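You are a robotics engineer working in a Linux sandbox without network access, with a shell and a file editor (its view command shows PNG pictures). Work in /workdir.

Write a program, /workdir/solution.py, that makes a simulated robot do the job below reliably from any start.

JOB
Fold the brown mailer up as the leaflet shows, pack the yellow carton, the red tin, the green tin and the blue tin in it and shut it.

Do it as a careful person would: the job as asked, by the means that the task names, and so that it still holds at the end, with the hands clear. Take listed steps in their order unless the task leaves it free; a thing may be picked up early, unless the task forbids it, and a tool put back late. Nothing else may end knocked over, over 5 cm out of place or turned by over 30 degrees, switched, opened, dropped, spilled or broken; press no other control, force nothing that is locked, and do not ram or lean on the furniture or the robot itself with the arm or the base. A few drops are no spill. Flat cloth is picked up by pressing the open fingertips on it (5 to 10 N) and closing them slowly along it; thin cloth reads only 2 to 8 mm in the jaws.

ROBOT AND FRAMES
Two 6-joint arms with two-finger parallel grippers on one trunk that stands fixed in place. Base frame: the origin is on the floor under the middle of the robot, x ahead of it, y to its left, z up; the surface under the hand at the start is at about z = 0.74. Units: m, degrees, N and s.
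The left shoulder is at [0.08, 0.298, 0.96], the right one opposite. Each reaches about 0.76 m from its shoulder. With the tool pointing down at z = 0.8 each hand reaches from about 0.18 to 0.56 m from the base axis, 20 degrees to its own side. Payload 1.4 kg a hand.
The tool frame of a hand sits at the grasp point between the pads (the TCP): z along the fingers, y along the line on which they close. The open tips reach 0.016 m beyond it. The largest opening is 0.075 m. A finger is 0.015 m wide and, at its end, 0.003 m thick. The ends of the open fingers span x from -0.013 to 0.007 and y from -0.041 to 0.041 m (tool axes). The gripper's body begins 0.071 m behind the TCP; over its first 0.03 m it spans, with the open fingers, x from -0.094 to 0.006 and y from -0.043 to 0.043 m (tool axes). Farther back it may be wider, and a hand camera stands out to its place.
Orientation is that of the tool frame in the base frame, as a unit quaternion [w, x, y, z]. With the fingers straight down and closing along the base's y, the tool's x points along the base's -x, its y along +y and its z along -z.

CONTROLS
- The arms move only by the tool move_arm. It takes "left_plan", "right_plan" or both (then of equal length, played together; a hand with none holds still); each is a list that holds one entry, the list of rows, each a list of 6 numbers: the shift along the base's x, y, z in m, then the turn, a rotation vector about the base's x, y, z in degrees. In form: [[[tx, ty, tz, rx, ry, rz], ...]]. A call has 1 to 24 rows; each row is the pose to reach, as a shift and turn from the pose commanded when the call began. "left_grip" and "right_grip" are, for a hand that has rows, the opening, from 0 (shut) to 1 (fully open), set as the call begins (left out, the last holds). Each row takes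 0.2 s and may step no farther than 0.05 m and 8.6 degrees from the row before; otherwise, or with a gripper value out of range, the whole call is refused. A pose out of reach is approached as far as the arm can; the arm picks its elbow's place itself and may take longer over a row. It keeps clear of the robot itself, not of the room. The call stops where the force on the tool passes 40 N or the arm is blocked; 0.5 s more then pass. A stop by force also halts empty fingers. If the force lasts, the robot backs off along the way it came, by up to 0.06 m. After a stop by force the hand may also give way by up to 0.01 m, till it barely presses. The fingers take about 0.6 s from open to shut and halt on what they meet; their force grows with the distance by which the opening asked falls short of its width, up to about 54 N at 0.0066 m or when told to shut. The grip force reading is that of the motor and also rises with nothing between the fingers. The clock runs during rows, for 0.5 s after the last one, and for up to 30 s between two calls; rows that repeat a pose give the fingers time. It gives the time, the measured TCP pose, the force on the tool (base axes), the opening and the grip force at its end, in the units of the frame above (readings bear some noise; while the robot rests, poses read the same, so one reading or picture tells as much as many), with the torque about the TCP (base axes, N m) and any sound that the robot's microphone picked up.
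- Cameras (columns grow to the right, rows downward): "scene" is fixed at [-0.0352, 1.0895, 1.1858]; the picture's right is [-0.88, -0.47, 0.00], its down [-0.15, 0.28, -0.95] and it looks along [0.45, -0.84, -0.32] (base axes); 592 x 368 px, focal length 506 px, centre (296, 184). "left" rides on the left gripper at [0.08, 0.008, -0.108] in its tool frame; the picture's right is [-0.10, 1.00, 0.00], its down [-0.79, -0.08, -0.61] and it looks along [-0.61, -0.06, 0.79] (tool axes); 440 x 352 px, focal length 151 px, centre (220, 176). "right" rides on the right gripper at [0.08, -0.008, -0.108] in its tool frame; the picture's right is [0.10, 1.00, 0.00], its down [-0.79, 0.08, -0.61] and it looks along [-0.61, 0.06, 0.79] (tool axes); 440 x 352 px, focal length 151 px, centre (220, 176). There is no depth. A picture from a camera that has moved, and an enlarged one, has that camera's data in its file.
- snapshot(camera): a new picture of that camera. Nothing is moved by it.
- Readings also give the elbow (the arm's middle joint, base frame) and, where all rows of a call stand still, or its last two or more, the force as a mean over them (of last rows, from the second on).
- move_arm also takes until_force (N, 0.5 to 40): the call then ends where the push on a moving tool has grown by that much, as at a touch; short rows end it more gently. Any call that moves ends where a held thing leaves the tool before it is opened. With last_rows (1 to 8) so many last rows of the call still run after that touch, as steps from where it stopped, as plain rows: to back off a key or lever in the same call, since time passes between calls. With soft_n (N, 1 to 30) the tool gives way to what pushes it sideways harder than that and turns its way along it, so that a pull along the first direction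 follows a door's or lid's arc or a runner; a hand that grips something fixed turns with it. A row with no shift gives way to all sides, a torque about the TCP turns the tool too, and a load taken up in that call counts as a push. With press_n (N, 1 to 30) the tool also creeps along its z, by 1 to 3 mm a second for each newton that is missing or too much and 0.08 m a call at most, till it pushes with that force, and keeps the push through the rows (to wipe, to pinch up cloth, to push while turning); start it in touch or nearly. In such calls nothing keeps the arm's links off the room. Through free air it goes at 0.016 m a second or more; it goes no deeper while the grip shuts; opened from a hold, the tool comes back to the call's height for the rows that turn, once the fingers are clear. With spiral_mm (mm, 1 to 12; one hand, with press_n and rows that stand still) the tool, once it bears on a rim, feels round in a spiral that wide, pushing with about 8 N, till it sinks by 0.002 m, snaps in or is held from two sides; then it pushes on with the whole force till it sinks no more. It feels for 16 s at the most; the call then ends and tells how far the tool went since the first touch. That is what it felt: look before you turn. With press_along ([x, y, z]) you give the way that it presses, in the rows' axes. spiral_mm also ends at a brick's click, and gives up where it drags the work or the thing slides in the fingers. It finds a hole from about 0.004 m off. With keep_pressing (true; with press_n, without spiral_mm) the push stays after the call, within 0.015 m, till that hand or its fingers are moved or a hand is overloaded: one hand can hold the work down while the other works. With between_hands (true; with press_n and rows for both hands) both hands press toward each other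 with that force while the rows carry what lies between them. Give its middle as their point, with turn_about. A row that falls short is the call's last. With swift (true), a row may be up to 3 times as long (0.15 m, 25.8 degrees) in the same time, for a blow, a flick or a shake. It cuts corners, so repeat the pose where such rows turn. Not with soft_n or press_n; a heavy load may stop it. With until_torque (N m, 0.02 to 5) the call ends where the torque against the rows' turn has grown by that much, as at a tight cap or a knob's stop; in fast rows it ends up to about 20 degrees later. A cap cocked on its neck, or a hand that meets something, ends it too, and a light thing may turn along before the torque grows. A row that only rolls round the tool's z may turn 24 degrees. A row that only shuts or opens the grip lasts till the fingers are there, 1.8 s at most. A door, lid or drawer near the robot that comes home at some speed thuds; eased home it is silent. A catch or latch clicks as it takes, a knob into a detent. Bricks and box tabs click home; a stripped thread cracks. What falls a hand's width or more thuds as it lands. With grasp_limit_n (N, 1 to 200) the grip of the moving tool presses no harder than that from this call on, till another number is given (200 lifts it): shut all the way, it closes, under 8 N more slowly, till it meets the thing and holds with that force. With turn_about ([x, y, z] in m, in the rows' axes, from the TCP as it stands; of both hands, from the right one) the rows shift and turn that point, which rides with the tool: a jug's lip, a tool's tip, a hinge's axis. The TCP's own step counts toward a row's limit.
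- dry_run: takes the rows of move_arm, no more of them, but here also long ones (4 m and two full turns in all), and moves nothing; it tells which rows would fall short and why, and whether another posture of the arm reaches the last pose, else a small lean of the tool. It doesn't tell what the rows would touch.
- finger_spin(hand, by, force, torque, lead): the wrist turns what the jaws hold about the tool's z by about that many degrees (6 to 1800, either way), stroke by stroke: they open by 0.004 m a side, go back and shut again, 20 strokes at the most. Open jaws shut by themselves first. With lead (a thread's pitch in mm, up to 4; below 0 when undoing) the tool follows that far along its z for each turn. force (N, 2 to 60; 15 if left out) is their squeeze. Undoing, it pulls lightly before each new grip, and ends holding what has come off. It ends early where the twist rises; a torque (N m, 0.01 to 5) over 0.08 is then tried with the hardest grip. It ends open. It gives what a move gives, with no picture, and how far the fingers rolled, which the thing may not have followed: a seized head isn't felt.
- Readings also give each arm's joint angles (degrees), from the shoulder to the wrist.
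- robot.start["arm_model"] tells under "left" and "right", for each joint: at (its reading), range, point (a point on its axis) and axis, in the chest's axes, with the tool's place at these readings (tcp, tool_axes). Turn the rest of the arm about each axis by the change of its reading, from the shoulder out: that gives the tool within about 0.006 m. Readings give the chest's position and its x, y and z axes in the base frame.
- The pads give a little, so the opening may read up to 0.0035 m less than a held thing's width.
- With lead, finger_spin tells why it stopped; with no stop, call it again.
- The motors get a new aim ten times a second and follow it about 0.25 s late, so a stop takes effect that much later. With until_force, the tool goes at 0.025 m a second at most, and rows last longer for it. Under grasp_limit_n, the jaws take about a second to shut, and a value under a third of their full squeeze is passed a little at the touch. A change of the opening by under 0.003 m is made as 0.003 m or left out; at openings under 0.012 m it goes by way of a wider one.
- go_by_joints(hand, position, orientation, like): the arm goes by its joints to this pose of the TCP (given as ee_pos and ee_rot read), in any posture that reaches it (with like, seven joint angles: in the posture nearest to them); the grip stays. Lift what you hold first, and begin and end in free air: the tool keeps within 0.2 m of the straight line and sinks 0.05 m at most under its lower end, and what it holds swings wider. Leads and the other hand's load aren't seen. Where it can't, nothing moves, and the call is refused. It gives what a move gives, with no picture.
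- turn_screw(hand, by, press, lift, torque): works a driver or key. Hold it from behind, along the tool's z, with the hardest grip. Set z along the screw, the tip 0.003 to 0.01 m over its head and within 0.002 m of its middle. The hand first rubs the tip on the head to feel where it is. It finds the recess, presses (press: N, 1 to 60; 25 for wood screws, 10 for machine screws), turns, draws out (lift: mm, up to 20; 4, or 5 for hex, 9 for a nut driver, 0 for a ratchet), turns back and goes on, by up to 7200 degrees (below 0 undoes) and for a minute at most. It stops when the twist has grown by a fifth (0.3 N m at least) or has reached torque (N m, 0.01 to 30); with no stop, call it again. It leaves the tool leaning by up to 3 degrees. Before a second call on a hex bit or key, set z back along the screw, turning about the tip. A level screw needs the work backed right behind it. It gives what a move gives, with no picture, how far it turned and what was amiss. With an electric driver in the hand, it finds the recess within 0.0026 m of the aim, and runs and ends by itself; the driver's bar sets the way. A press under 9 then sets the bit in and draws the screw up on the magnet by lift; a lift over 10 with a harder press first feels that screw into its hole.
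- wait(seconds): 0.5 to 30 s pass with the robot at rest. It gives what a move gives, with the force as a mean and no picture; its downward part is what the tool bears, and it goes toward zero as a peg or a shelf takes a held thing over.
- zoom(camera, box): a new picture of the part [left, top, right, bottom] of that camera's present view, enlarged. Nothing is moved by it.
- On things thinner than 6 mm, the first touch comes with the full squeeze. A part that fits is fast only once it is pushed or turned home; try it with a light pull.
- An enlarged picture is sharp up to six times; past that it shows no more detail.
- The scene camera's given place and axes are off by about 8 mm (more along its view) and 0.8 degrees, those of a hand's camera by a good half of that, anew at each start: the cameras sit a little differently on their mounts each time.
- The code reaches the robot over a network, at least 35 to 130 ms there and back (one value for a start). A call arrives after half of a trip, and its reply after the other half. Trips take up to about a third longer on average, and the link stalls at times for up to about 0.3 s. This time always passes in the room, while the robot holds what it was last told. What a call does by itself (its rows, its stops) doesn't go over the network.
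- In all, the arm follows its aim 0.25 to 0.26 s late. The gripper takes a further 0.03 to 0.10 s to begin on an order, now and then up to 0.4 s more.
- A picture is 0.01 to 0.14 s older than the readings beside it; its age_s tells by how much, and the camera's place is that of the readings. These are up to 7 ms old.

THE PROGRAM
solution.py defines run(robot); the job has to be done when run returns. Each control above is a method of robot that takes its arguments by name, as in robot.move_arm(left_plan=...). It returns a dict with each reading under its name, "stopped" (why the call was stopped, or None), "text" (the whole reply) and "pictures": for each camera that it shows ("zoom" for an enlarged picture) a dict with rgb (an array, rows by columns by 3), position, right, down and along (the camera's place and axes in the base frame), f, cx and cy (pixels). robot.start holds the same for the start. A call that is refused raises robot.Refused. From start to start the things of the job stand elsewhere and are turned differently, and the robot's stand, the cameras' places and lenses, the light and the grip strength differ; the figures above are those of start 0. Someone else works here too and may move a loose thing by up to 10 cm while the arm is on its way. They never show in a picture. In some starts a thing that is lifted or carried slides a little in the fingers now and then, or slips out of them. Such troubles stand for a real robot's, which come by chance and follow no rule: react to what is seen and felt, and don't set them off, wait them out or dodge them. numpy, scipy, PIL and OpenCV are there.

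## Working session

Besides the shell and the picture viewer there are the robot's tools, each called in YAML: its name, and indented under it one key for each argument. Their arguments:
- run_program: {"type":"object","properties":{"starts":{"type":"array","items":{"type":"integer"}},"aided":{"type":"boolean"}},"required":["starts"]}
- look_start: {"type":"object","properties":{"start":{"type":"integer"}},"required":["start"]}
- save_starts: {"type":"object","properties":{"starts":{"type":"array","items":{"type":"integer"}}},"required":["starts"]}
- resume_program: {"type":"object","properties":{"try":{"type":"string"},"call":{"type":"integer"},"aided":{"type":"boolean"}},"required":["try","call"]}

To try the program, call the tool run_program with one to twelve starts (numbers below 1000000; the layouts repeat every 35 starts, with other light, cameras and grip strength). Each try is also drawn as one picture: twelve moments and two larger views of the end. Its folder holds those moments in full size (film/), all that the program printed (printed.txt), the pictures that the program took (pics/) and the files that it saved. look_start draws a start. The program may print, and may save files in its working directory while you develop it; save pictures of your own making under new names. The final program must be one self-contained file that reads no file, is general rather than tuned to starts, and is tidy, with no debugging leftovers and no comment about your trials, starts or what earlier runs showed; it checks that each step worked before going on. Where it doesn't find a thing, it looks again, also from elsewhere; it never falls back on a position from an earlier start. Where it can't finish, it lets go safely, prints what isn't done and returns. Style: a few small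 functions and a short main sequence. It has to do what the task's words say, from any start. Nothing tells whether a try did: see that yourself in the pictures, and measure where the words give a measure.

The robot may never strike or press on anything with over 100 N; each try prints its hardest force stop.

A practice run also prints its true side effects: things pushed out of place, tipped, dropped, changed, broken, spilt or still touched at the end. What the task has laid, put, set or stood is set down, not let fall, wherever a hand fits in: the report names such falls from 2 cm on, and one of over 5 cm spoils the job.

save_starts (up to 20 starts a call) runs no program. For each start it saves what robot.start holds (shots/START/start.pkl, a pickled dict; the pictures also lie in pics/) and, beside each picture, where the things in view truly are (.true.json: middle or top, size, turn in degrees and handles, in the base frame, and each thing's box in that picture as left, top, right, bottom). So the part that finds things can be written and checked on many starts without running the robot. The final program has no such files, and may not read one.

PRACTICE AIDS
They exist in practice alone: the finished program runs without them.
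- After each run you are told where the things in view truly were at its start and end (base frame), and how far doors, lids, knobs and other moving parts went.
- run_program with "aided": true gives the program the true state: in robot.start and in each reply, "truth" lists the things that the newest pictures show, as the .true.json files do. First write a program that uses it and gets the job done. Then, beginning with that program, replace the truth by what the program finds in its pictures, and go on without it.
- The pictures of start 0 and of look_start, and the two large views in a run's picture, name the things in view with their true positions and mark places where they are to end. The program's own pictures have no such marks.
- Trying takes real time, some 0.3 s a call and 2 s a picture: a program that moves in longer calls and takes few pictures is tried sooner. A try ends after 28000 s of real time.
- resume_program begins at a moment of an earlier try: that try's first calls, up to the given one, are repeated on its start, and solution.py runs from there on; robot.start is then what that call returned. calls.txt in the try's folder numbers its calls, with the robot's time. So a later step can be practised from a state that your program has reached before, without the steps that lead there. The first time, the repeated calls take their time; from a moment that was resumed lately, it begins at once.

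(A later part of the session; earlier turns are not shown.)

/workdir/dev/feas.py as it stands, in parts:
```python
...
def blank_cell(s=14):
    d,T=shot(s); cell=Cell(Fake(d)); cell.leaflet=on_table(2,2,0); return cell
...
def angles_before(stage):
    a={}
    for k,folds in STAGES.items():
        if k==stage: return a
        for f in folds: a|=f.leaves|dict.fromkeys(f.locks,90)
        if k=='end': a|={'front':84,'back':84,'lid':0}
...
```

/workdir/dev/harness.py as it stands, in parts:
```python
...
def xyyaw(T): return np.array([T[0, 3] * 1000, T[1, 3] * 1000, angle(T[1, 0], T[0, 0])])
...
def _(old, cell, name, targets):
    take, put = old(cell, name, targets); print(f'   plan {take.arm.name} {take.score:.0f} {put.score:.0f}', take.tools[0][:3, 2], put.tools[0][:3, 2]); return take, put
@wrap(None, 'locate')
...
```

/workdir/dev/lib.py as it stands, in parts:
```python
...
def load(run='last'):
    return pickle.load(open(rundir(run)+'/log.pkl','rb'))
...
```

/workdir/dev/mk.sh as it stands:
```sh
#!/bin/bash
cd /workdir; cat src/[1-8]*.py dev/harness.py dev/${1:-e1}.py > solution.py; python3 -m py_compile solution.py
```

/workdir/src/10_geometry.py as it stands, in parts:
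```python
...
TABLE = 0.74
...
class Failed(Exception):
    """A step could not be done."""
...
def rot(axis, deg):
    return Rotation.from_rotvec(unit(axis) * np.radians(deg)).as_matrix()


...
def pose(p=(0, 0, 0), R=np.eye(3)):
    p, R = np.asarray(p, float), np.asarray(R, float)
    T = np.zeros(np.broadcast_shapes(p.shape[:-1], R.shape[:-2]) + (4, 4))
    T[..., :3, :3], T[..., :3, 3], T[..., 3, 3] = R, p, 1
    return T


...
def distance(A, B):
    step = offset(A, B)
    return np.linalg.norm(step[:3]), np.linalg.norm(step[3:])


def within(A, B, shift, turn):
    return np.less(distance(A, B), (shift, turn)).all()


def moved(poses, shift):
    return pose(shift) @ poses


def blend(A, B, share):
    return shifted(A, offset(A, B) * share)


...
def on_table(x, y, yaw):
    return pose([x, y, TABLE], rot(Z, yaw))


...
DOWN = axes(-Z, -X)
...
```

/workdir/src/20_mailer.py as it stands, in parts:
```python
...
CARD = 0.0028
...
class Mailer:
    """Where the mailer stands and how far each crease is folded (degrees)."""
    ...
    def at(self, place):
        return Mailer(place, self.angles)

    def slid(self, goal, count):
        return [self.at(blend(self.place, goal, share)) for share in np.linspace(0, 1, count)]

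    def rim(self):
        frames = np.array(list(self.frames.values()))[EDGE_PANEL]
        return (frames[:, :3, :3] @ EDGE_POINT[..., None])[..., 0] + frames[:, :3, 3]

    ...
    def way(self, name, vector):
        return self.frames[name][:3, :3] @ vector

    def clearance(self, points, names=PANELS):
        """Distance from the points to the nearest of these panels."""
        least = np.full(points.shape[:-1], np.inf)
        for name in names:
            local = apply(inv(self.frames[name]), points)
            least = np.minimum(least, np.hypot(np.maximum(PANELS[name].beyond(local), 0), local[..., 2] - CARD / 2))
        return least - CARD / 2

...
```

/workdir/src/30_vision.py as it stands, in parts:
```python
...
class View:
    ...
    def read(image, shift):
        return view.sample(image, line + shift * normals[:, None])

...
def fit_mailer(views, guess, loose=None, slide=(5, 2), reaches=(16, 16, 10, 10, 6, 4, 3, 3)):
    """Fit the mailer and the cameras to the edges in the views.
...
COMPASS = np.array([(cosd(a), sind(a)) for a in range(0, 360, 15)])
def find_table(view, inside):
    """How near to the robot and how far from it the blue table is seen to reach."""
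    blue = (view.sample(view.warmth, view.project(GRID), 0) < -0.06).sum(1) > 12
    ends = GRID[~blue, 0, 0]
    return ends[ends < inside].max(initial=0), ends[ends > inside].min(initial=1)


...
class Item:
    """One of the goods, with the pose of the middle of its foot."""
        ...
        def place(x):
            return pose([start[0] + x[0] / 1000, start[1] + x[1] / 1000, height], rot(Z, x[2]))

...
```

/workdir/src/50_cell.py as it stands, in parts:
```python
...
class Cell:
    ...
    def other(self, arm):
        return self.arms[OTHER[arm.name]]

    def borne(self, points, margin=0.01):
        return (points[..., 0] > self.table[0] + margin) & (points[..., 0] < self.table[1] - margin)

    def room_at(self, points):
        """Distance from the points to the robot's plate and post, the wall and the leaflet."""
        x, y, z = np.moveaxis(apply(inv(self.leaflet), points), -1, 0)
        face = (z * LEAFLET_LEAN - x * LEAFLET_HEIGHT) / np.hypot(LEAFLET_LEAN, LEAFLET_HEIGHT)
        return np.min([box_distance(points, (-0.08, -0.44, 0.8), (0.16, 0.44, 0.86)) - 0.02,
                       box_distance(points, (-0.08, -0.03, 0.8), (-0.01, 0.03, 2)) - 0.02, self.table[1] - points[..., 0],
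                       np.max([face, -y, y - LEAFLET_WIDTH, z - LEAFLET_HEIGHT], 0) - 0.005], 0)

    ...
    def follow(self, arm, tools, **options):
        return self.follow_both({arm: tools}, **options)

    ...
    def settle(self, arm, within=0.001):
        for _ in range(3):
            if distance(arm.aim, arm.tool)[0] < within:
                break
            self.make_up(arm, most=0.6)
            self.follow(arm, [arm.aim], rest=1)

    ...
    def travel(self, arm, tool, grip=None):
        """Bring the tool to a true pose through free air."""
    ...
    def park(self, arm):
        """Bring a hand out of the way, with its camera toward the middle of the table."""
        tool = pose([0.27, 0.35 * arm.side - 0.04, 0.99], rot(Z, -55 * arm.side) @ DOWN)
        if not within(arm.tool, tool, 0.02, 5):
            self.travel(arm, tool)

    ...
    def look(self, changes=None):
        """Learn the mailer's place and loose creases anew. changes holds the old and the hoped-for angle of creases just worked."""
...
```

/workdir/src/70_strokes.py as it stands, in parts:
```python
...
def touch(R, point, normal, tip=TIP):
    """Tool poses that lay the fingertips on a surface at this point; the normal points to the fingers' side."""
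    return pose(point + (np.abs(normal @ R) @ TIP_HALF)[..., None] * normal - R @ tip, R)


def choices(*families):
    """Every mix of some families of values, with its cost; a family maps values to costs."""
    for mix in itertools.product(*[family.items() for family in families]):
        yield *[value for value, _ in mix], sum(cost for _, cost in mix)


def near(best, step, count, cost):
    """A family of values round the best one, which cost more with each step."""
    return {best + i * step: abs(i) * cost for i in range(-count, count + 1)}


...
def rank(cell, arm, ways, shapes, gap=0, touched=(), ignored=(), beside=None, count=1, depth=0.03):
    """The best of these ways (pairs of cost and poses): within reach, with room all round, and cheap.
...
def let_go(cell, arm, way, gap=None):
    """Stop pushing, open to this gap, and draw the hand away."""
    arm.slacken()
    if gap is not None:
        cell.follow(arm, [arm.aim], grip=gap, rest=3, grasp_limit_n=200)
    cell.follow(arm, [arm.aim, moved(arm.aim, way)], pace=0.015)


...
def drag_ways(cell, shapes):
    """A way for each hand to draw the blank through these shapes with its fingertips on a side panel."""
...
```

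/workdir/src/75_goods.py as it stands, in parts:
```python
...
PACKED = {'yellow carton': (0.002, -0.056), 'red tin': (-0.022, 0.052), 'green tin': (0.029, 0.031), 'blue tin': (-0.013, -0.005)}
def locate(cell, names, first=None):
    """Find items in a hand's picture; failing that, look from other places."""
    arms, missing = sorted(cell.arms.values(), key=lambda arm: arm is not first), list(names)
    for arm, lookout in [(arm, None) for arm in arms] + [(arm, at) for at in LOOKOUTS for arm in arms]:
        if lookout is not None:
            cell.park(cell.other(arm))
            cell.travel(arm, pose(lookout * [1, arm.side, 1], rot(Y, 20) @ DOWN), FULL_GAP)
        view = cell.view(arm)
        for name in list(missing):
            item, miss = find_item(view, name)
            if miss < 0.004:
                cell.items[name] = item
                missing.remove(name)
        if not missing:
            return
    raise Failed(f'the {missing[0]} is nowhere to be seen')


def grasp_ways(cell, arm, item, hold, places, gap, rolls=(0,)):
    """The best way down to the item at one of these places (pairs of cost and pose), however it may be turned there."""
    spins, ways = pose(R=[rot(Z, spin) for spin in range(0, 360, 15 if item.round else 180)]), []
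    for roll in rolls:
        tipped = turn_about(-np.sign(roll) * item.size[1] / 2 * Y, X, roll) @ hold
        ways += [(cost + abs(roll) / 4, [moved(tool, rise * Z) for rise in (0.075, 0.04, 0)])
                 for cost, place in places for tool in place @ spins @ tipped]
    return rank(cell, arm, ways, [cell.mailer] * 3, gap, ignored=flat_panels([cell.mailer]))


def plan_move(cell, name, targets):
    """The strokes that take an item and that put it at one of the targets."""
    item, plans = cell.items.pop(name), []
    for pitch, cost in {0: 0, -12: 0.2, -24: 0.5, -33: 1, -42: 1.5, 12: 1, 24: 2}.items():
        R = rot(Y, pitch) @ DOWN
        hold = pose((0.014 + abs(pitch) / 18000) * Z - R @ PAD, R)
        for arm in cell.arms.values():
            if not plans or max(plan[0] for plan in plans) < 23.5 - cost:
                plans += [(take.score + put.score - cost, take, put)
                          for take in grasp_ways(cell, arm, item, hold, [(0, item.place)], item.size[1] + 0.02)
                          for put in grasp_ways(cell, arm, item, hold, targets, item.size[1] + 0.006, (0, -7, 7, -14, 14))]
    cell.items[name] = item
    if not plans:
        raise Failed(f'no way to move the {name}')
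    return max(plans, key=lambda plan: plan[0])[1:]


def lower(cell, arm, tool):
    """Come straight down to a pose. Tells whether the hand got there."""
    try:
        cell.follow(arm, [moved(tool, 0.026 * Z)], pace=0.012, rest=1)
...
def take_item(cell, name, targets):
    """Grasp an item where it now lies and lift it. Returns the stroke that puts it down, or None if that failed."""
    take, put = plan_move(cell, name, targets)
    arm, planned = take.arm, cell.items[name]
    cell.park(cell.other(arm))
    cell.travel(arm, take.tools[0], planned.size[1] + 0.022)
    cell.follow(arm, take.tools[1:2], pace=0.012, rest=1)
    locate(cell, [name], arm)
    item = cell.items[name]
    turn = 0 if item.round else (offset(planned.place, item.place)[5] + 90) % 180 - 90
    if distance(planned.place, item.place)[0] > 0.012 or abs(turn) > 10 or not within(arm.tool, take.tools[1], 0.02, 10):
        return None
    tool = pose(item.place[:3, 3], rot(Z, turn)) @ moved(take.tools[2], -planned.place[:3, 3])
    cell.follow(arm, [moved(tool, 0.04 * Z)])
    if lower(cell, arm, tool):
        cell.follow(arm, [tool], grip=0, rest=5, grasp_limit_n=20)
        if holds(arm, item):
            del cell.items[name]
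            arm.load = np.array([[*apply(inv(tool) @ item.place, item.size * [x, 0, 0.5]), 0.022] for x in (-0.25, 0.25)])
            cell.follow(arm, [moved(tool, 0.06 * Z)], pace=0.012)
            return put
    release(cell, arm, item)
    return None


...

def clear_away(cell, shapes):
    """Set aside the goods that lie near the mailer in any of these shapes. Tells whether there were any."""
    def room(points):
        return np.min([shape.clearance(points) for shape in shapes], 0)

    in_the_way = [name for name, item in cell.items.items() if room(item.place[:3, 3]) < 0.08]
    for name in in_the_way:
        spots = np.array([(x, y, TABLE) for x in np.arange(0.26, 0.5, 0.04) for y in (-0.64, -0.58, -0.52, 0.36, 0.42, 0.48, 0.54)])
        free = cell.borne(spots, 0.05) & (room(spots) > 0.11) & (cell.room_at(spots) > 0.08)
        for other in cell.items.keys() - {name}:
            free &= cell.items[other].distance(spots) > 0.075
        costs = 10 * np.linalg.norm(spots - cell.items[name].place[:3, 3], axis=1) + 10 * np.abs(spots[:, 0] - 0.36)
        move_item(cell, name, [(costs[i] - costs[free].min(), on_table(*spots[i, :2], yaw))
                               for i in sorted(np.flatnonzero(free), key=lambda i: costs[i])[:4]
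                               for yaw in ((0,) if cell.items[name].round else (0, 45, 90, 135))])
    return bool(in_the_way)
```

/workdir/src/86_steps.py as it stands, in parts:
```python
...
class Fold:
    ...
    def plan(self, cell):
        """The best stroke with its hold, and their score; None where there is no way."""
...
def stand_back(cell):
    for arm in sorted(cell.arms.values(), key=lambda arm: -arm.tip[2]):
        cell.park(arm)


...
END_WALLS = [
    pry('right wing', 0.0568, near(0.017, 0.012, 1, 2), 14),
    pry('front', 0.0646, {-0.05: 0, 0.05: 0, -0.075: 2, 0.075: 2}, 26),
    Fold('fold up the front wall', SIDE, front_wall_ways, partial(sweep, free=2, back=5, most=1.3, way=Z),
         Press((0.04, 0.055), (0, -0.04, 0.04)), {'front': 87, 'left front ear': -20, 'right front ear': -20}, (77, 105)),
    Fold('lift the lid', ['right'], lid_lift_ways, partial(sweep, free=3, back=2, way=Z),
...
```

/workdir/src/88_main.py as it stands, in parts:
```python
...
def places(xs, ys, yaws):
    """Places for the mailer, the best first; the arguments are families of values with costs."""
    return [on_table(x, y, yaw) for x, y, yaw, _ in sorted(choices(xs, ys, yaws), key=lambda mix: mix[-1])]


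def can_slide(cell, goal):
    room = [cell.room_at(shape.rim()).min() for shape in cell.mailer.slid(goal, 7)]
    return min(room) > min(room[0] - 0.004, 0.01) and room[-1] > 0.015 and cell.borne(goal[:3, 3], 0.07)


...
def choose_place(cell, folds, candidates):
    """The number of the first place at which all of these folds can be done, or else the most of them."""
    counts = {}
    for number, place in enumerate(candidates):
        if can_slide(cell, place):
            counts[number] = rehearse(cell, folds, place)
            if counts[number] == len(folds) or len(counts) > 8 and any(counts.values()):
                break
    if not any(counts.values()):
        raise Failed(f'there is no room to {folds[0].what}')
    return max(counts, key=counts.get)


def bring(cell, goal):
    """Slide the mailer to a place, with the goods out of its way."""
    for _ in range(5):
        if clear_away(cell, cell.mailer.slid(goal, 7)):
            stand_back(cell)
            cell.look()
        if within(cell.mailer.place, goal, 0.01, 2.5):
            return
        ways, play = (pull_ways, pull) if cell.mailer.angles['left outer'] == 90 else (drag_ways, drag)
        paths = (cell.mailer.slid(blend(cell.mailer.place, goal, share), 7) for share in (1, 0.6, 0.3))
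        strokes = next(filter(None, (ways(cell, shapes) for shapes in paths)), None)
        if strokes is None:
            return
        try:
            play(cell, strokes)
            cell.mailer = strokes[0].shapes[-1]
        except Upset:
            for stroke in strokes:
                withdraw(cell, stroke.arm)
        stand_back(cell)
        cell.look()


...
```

```bash
cd /workdir && python3 - <<'E'
def sub(path, old, new, count=1):
    s=open(path).read(); assert old in s, (path, old); open(path,'w').write(s.replace(old,new,count))
p='src/88_main.py'
sub(p,'''def can_slide(cell, goal):
    room = [cell.room_at(shape.rim()).min() for shape in cell.mailer.slid(goal, 7)]
    return min(room) > min(room[0] - 0.004, 0.01) and room[-1] > 0.015 and cell.borne(goal[:3, 3], 0.07)
''','''def next_stop(cell, goal):
    """Where the mailer can slide to on its way to the goal: the goal itself, a place short of the leaflet, or None."""
    def free(start, end):
        room = [cell.room_at(shape.rim()).min() for shape in cell.mailer.at(start).slid(end, 7)]
        return min(room) > min(room[0] - 0.004, 0.015) and room[-1] > 0.015 and cell.borne(end[:3, 3], 0.07)

    stops = [moved(goal, share * (cell.mailer.place - goal)[0, 3] * X) for share in (0, 0.4, 0.7, 1)]
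    return next((stop for stop in stops if free(cell.mailer.place, stop) and free(stop, goal)), None)
''')
sub(p,"if can_slide(cell, place):","if next_stop(cell, place) is not None:")
sub(p,'''    for _ in range(5):
        if clear_away(cell, cell.mailer.slid(goal, 7)):
            stand_back(cell)
            cell.look()
        if within(cell.mailer.place, goal, 0.01, 2.5):
            return
''','''    for _ in range(6):
        stop = next_stop(cell, goal)
        if stop is not None and clear_away(cell, cell.mailer.slid(stop, 7) + [cell.mailer.at(goal)]):
            stand_back(cell)
            cell.look()
        if stop is None or within(cell.mailer.place, goal, 0.01, 2.5):
            return
''')
sub(p,"blend(cell.mailer.place, goal, share), 7)","blend(cell.mailer.place, stop, share), 7)")
p='src/75_goods.py'
s=open(p).read()
a=s.index('def clear_away(')
s=s[:a]+'''def clear_away(cell, shapes):
    """Set aside the goods that the mailer would meet as it goes through these shapes. Tells whether there were any."""
    def in_the_way(points, margin):
        room = np.array([shape.clearance(points) for shape in shapes])
        return (room.min(0) < np.minimum(room[0] - 0.004, margin - 0.02)) | (room[-1] < margin)

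    names = [name for name, item in cell.items.items() if in_the_way(item.place[:3, 3], 0.08)]
    for name in names:
        spots = np.array([(x, y, TABLE) for x in np.arange(0.26, 0.52, 0.04) for y in np.arange(-0.64, 0.62, 0.04)])
        room = [cell.items[other].distance(spots) for other in cell.items.keys() - {name}] + [shapes[0].clearance(spots), cell.room_at(spots)]
        spots = spots[cell.borne(spots, 0.05) & (np.min(room, 0) > 0.07) & ~in_the_way(spots, 0.1) & (np.abs(spots[:, 1] + 0.08) > 0.41)]
        costs = 10 * np.linalg.norm(spots - cell.items[name].place[:3, 3], axis=1) + 10 * np.abs(spots[:, 0] - 0.36)
        move_item(cell, name, [(costs[i] - costs.min(), on_table(*spots[i, :2], yaw)) for i in np.argsort(costs)[:4]
                               for yaw in ((0,) if cell.items[name].round else (0, 45, 90, 135))])
    return bool(names)
'''
s=s.replace('''                          for take in grasp_ways(cell, arm, item, hold, [(0, item.place)], item.size[1] + 0.02)
''','''                          for take in grasp_ways(cell, arm, item, hold, [(0, item.place)], item.size[1] + 0.02, (0, -10, 10))
''')
s=s.replace('''    cell.items[name] = item
    if not plans:
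        raise Failed(f'no way to move the {name}')
    return max(plans, key=lambda plan: plan[0])[1:]
''','''    cell.items[name] = item
    return max(plans, key=lambda plan: plan[0], default=[None] * 3)[1:]


def nudge_ways(cell, name):
    """Ways to slide an item toward the middle of a hand's reach, with the shut fingertips on its top."""
    item, strokes = cell.items.pop(name), []
    foot, shifts = item.place[:3, 3], 0.06 * np.c_[COMPASS, np.zeros(len(COMPASS))][::2]
    room = [other.distance(foot + shifts) for other in cell.items.values()] + [cell.mailer.clearance(foot + shifts), cell.room_at(foot + shifts)]
    for arm in cell.arms.values():
        costs = 100 * np.linalg.norm((foot + shifts - [0.38, 0.3 * arm.side, TABLE]) * [1, 0.5, 1], axis=1) + 200 * np.maximum(0.045 - np.min(room, 0), 0)
        ways = []
        for i, pitch, heading, cost in choices(dict(enumerate(costs)), near(-12, 12, 4, 0.3), near(0, 20, 3, 0)):
            tool = touch(rot(Z, heading) @ rot(Y, pitch) @ DOWN, foot + item.size * Z, Z)
            ways.append((cost, [moved(tool, shift) for shift in (0.035 * Z, 0 * Z, shifts[i], shifts[i] + 0.035 * Z)]))
        strokes += rank(cell, arm, ways, [cell.mailer] * 4)
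    cell.items[name] = item
    return strokes


def nudge(cell, name):
    """Slide an item that no grasp reaches a little nearer."""
    stroke, planned = max(nudge_ways(cell, name), key=lambda way: way.score, default=None), cell.items[name].place
    if stroke is None:
        raise Failed(f'the {name} is out of reach')
    cell.park(cell.other(stroke.arm))
    cell.travel(stroke.arm, stroke.tools[0], 0)
    locate(cell, [name], stroke.arm)
    if within(planned, cell.items[name].place, 0.008, 181) and within(stroke.arm.tool, stroke.tools[0], 0.02, 10):
        cell.follow(stroke.arm, [moved(stroke.tools[1], 0.008 * Z)], rest=1)
        cell.settle(stroke.arm)
        stroke.arm.push = -5 * Z
        cell.follow(stroke.arm, stroke.tools[1:2], pace=0.004, rest=1)
        cell.follow(stroke.arm, stroke.tools[2:3], pace=0.005, rest=1)
        let_go(cell, stroke.arm, 0.04 * Z)
        locate(cell, [name], stroke.arm)
''')
s=s.replace('''    take, put = plan_move(cell, name, targets)
    arm, planned''','''    take, put = plan_move(cell, name, targets)
    if take is None:
        return nudge(cell, name)
    arm, planned''')
s=s.replace('''    """The strokes that take an item and that put it at one of the targets."""''','''    """The strokes that take an item and that put it at one of the targets; both None where there is no way."""''')
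open(p,'w').write(s)
sub('dev/harness.py',"take, put = old(cell, name, targets); print(f'   plan {take.arm.name} {take.score:.0f} {put.score:.0f}', take.tools[0][:3, 2], put.tools[0][:3, 2]); return take, put",
"take, put = old(cell, name, targets); print(*((f'   plan {take.arm.name} {take.score:.0f} {put.score:.0f}', take.tools[0][:3, 2], put.tools[0][:3, 2]) if take else ['   !!! no plan'])); return take, put")
E
dev/mk.sh full; cat > dev/t3.py <<'E'
exec(open('/workdir/dev/feas.py').read().split("if __name__")[0])
import time
L=pickle.load(open('/workdir/dev/layouts.pkl','rb'))
P1=places({0.39: 0, 0.41: 1, 0.37: 1, 0.355: 3}, {-0.1: 0, -0.06: 0.6, -0.14: 0.5, -0.18: 2}, {-42: 0, -50: 0.7, -36: 1.2})
for s,l in L.items():
    if len(sys.argv)>1 and s not in eval(sys.argv[1]): continue
    t0=time.time()
    cell=blank_cell(s); cell.mailer=Mailer(l['mailer']); cell.leaflet=l['leaflet']
    fit_mailer([cell.scene],cell.mailer,slide=(0.01,0.01),reaches=(25,25,16,8,8,6,4,3,3)); cell.table=find_table(cell.scene,cell.mailer.place[0,3])
    try:
        p=P1[choose_place(cell,END_WALLS,P1)]
    except Failed as e: print(s,e); continue
    st=next_stop(cell,p)
    shapes=cell.mailer.slid(st,7)+[cell.mailer.at(p)]; d=[[round(k.score) for k in drag_ways(cell,cell.mailer.slid(blend(cell.mailer.place,st,sh),7))] for sh in (1,0.6)]
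    cell.items={k:Item(k,v) for k,v in l['items'].items()}; out=[]
    def move_item(cell,name,targets):
        take,put=plan_move(cell,name,targets)
        if take is None:
            out.append(f'{name} NUDGE {[(round(k.score),(k.tools[2]-k.tools[1])[:2,3]) for k in nudge_ways(cell,name)]} {len(targets)}'); cell.items.pop(name); return
        out.append(f'{name[0]}:{take.arm.name[0]}{take.score:.0f}/{put.score:.0f}'); cell.items[name]=Item(name,on_table(*put.tools[2][:2,3],0))
    clear_away(cell,shapes); out.append('|')
    cell.mailer=Mailer(on_table(0.39,-0.07,1),angles_before('flaps'))
    for name,(u,v) in PACKED.items():
        if name in cell.items: move_item(cell,name,[(0,cell.mailer.place@pose([u,v,CARD]))])
    print(s,xyyaw(p),xyyaw(st)[0],d,*out,f'{time.time()-t0:.0f}',flush=True)
E
export OMP_NUM_THREADS=1 OPENBLAS_NUM_THREADS=1; (python3 dev/t3.py "range(10)" > /tmp/f1.txt & python3 dev/t3.py "range(10,20)" > /tmp/f2.txt; wait); cat /tmp/f1.txt /tmp/f2.txt
```

```text
0 [ 390. -100.  -42.] 390.0 [[12, 7], [12, 10]] y:r8/12 b:r9/12 | y:r12/8 r:l12/8 g:l12/6 b:r12/1 6
1 [ 390. -100.  -42.] 390.0 [[], [12, 8]] y:r8/12 r:l12/12 b:r12/12 | y:r12/8 r:l12/8 g:l12/6 b:r12/1 6
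2 [ 390. -100.  -42.] 390.0 [[12, 12], [12, 12]] g:l12/12 b:r12/12 | y:r12/8 r:l12/8 g:l12/6 b:r12/1 6
3 [ 355. -100.  -36.] 355.0 [[12, 7], [12, 12]] y:r12/12 b:r12/12 | y:r12/8 r:l12/8 g:l12/6 b:r12/1 8
4 [ 390. -100.  -42.] 390.0 [[12, 10], [12, 12]] y:r12/12 b:r12/12 | y:r12/8 r:l12/8 g:l12/6 b:r12/1 7
5 [ 390. -100.  -42.] 390.0 [[12, 12], [12, 12]] y:r12/12 b:r12/12 | y:r12/8 r:l12/8 g:l12/6 b:r12/1 7
6 [ 390. -100.  -42.] 390.0 [[12, 9], [12, 12]] y:r12/12 r:l12/12 g:l11/12 b:r12/12 | y:r12/8 r:l12/8 g:l12/6 b:r12/1 8
7 [ 390. -180.  -50.] 283.0 [[12, -3], [12, 7]] yellow carton NUDGE [(-1, array([0.06, 0.  ]))] 16 | r:r12/8 g:r12/6 b:r12/3 7
8 [ 390. -140.  -42.] 336.0 [[12, 5], [12, 12]] y:r11/12 b:r12/12 | y:r12/8 r:l4/8 g:l12/6 b:r12/1 7
9 [ 390. -100.  -42.] 390.0 [[12, 8], [12, 10]] y:r12/12 b:r12/12 | y:r12/8 r:l12/8 g:l12/6 b:r12/1 7
10 [ 390. -100.  -42.] 390.0 [[12, 10], [12, 12]] y:r12/12 b:r12/12 | y:r12/8 r:l12/8 g:l12/6 b:r12/1 6
11 [ 390. -100.  -42.] 390.0 [[12, 12], [12, 12]] y:r12/12 b:r12/12 | y:r12/8 r:l12/8 g:l12/6 b:r12/1 7
12 [ 390. -100.  -42.] 390.0 [[12, 12], [12, 12]] y:r12/12 b:r12/12 | y:r12/8 r:l12/8 g:l12/6 b:r12/1 7
13 [ 390. -100.  -42.] 390.0 [[12, 9], [12, 8]] y:r12/12 b:r12/12 | y:r12/8 r:l12/8 g:l12/6 b:r12/1 7
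14 [ 390. -100.  -42.] 390.0 [[12, 10], [12, 12]] y:r12/12 g:l12/12 b:r12/12 | y:r12/8 r:l12/8 g:l12/6 b:r12/1 7
15 [ 390. -100.  -42.] 390.0 [[12, 12], [12, 12]] y:r12/12 b:r12/12 | y:r12/8 r:l12/8 g:l12/6 b:r12/1 7
16 [ 390. -100.  -42.] 390.0 [[12, 10], [12, 9]] y:r12/12 b:r12/12 | y:r12/8 red tin NUDGE [(0, array([0.06, 0.  ]))] 1 g:l12/6 b:r12/1 7
17 [ 390. -140.  -42.] 390.0 [[10, 12], [12, 12]] y:r12/12 g:l12/12 b:r12/12 | y:r12/8 r:l10/8 g:l12/6 b:r12/1 7
18 [ 390. -100.  -42.] 390.0 [[12, 10], [12, 12]] y:r12/12 b:r12/12 | y:r12/8 r:l12/8 g:l12/6 b:r12/1 7
19 [ 390. -100.  -42.] 390.0 [[12, 10], [12, 12]] y:r12/12 b:r12/12 | y:r12/8 r:l12/8 g:l12/6 b:r12/1 7
```

```bash
cd /workdir && ls && ls src dev && wc -l src/*.py && cat dev/mk.sh && cat dev/full.py && cat dev/harness.py
```

```text
__pycache__
dev
pics
runs
shots
solution.py
src
src_old
start0
dev:
an.py
base.py
colors.py
colors2.py
crops.py
e1.py
e10.py
e11.py
e12.py
e13.py
e14.py
e15.py
e16.py
e17.py
e18.py
e2.py
e3.py
e4.py
e5.py
e6.py
e7.py
e8.py
e9.py
feas.py
flat.py
fr.py
fr2.py
full.py
harness.py
harness_old.py
layouts.pkl
layouts.py
lib.py
mk.sh
plan_map.py
rig0.py
sheet.py
t.py
t2.py
t3.py
tr.py

src:
10_geometry.py
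20_mailer.py
30_vision.py
40_arm.py
50_cell.py
60_calibrate.py
70_strokes.py
75_goods.py
80_folding.py
85_closing.py
86_steps.py
88_main.py
  182 src/10_geometry.py
  123 src/20_mailer.py
  261 src/30_vision.py
  122 src/40_arm.py
  203 src/50_cell.py
  136 src/60_calibrate.py
  213 src/70_strokes.py
  168 src/75_goods.py
  243 src/80_folding.py
   67 src/85_closing.py
  107 src/86_steps.py
  135 src/88_main.py
 1960 total
#!/bin/bash
cd /workdir; cat src/[1-8]*.py dev/harness.py dev/${1:-e1}.py > solution.py; python3 -m py_compile solution.py
def experiment(spy):
    main(spy)


import pickle, time, traceback, os, sys
np.set_printoptions(precision=1, suppress=True, linewidth=200)
LOG = []
T0 = time.time()
TRUE_NAMES = {'front wall': 'front', 'back wall': 'back', 'lid': 'lid'}
for _s in SIDE:
    TRUE_NAMES.update({_s + ' front ear': _s + ' front ear', _s + ' back ear': _s + ' back ear', _s + ' lid wing': _s + ' wing',
                       _s + ' outer wall': _s + ' outer', _s + ' wall top': _s + ' top', _s + ' inner wall': _s + ' inner'})
def short(n): return ''.join(w[0] for w in n.split()).upper() if ' ' in n else n
def true_angles(truth):
    return {TRUE_NAMES.get(t['name'][13:], 'tuck'): t['now'] for t in truth or [] if 'now' in t}
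def xyyaw(T): return np.array([T[0, 3] * 1000, T[1, 3] * 1000, angle(T[1, 0], T[0, 0])])
def fmt(a, least=1.5): return ' '.join(f'{short(k)}={v:.0f}' for k, v in a.items() if abs(v) > least)
def true_place(truth):
    m = [t for t in truth or [] if t['name'] == 'brown mailer']
    return (np.array([m[0]['centre'][0] * 1000, m[0]['centre'][1] * 1000, (m[0]['yaw'] + 270) % 360 - 180, m[0]['centre'][2] * 1000, m[0]['tilt']])) if m else None
def callers(n=3, skip=2):
    f = sys._getframe(skip); names = []
    while f and len(names) < n:
        if f.f_code.co_name not in ('follow', 'follow_both', 'play', 'call') and not f.f_code.co_name.startswith(('<', '_')): names.append(f.f_code.co_name)
        f = f.f_back
    return '<'.join(names)
class Spy:
    def __init__(self, robot):
        self._r, self.start, self.Refused, self.n, self.cell, self.truth, self.waited = robot, robot.start, robot.Refused, 0, None, None, 0
    def __getattr__(self, name):
        def call(**kw):
            t = time.time(); r = getattr(self._r, name)(**kw); self.n += 1; self.waited += time.time() - t
            if r.get('pictures'): self.truth = r.get('truth')
            c = self.cell
            for line in r['text'].split('\n'):
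                if any(w in line for w in ('click', 'thud', 'crack', 'sound', 'heard')): print('   SOUND', self.n, line, callers())
                if 'out of reach' in line and not r['stopped']: print('   REACH', self.n, line[:170], callers())
            if r['stopped']: print('   STOP', self.n, r['stopped'][:130], callers())
            e = dict(n=self.n, name=name, kw=kw, r={k: v for k, v in r.items() if k not in ('pictures', 'text')})
            if c is not None and r.get('pictures') and c.mailer is not None:
                e['pic'] = [{k: v for k, v in p.items() if k != 'rgb'} for p in r['pictures'].values()][0]
                e['cams'] = {h: a.camera for h, a in c.arms.items()} | {'scene': c.scene.camera}
                e['mailer'] = (c.mailer.place, dict(c.mailer.angles)); e['q'] = {h: a.q for h, a in c.arms.items()}
            LOG.append(e)
            return r
        return call
def state_of(cell):
    scene = {k: v for k, v in cell.scene.__dict__.items() if k not in ('rgb', 'warmth', 'tone')}; scene['card'] = scene['card'].astype(np.int8)
    return dict(arms={h: dict(a.__dict__) for h, a in cell.arms.items()}, n=cell.robot.n, mailer=(cell.mailer.place, cell.mailer.angles),
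                scene=scene, items={k: dict(v.__dict__) for k, v in cell.items.items()},
                rest={k: v for k, v in cell.__dict__.items() if k not in ('robot', 'arms', 'scene', 'mailer', 'items')})
def mark(cell, name):
    pickle.dump(state_of(cell), open(f'state_{cell.robot.n}.pkl', 'wb')); print(f'== {cell.robot.n} {name}  (real {time.time() - T0:.0f}, waited {cell.robot.waited:.0f})', flush=True)
def restore(spy, path):
    s = pickle.load(open(path, 'rb')); cell = Cell.__new__(Cell); cell.__dict__.update(s['rest']); cell.robot = spy; spy.n = s['n']
    def make(cls, d):
        o = cls.__new__(cls); o.__dict__.update(d); return o
    cell.arms = {h: make(Arm, d) for h, d in s['arms'].items()}; cell.scene = make(View, s['scene']); cell.mailer = Mailer(*s['mailer'])
    cell.items = {k: make(Item, d) for k, d in s['items'].items()}; spy.cell = cell
    return cell
def recent_truth(k=3):
    t = {}
    for e in LOG[-k:]:
        if 'pic' in e: t.update({x['name']: x for x in e['r'].get('truth') or []})
    return list(t.values())
def peek(cell, tag, p=None, width=0.42):
    s = cell.scene; p = cell.mailer.place[:3, 3] + [0, 0, 0.05] if p is None else p
    u, v = s.project(p); w = s.f * width / apply(inv(s.camera), p)[2] / 2; h = w * 368 / 592
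    u = np.clip(u, w, 592 - w); v = np.clip(v, h, 368 - h)
    cell.robot.zoom(camera='scene', box=[int(u - w), int(v - h), int(u + w), int(v + h)]); t = cell.robot.truth
    print(f'   [{cell.robot.n}] {tag}: {true_place(t)} {fmt(true_angles(t))}')
def wrap(owner, name):
    def deco(f):
        old = getattr(owner, name) if owner else globals()[name]
        def _new(*a, **k): return f(old, *a, **k)
        setattr(owner, name, _new) if owner else globals().__setitem__(name, _new)
    return deco
@wrap(Cell, 'play')
def _(old, self, postures, grip=None, **o):
    try:
        return old(self, postures, grip, **o)
    finally:
        with open('trace.txt', 'a') as t:
            for a in postures:
                tip = apply(inv(self.mailer.place), a.tip) * 1000
                t.write(f'{self.robot.n} {a.name[0]} n{len(postures[a])} tip{tip} miss{offset(a.aim, a.tool)[:3] * 1000} F{a.force} gap {a.gap * 1000:.1f} lead{a.lead} {callers()}\n')
@wrap(Cell, '__init__')
def _(old, self, robot):
    old(self, robot); robot.cell = self
SHARE = [0]
@wrap(None, 'table_share')
def _(old, views, m):
    SHARE[0] = old(views, m)
    if SHARE[0] > 0.06: print(f'   poor fit {SHARE[0]:.3f}', xyyaw(m.place), fmt(m.angles))
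    return SHARE[0]
@wrap(Cell, 'look')
def _(old, self, changes=None):
    v = old(self, changes); M = self.mailer; t = recent_truth(); ta = true_angles(t); tp = true_place(t)
    ang = ' '.join(f'{short(k)}={a:.0f}' + (f'({ta[k]:.0f})' if k in ta else '') for k, a in M.angles.items()
                   if (k in (changes or {}) or k in ta and abs(a - ta[k]) > 3.5 or not ta and changes and k in self.loose))
    print(f'   [{self.robot.n}] {callers(1)} {xyyaw(M.place)} err {None if tp is None else xyyaw(M.place) - tp[:3]} n{M.agree} s{SHARE[0]:.3f} {ang}')
    return v
@wrap(Fold, 'do')
def _(old, self, cell, s, h):
    mark(cell, f'{self.what} {s.arm.name} {s.score:.0f}' + (f'/{h.score:.0f}' if h else ''))
    ok = old(self, cell, s, h)
    if not ok: print('   !!! NOT DONE', self.what)
    return ok
@wrap(None, 'withdraw')
def _(old, cell, arm):
    print('   !!! withdraw', arm.name, repr(sys.exc_info()[1])); return old(cell, arm)
@wrap(None, 'bring')
def _(old, cell, goal):
    mark(cell, f'bring {xyyaw(goal)}'); return old(cell, goal)
@wrap(None, 'rehearse')
def _(old, cell, folds, place):
    n = old(cell, folds, place)
    if n < len(folds): print('   rehearsal', xyyaw(place), 'fails at', folds[n].what)
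    return n
@wrap(None, 'move_item')
def _(old, cell, name, targets):
    mark(cell, f'move {name} {xyyaw(cell.items[name].place)} -> {xyyaw(targets[0][1])}'); return old(cell, name, targets)
@wrap(None, 'plan_move')
def _(old, cell, name, targets):
    take, put = old(cell, name, targets); print(*((f'   plan {take.arm.name} {take.score:.0f} {put.score:.0f}', take.tools[0][:3, 2], put.tools[0][:3, 2]) if take else ['   !!! no plan'])); return take, put
@wrap(None, 'locate')
def _(old, cell, names, first=None):
    n = cell.robot.n; old(cell, names, first); t = {x['name']: x for x in recent_truth(cell.robot.n - n)}
    print(f'   [{cell.robot.n}] located', *[f'{k} {xyyaw(cell.items[k].place)}' + (f' err {(cell.items[k].place[:2, 3] - t[k]["centre"][:2]) * 1000} z {t[k]["centre"][2]:.3f} tilt {t[k].get("tilt")}' if k in t else '') for k in names])
@wrap(None, 'lower')
def _(old, cell, arm, tool):
    ok = old(cell, arm, tool)
    if not ok: print('   !!! lower failed', cell.robot.n, offset(arm.tool, tool)[:3] * 1000)
    return ok
@wrap(None, 'learn_arms')
def _(old, cell):
    ok = old(cell); print('   learnt', ok, cell.robot.n, xyyaw(cell.mailer.place), *[f'\n     {a.errors} {(a.eye - a.mount)[:3, 3] * 1000}' for a in cell.arms.values()]); return ok
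@wrap(None, 'calibrate')
def _(old, cell):
    old(cell); mark(cell, f'calibrated leaflet {xyyaw(cell.leaflet)} table {np.array(cell.table) * 1000}')
main = run
def run(robot):
    spy = Spy(robot)
    try:
        experiment(spy)
    except Exception:
        print(traceback.format_exc(limit=-6))
    finally:
        print(f'== end {spy.n} real {time.time() - T0:.0f} waited {spy.waited:.0f} cpu {time.process_time():.0f}')
        pickle.dump(LOG, open('log.pkl', 'wb'))
```

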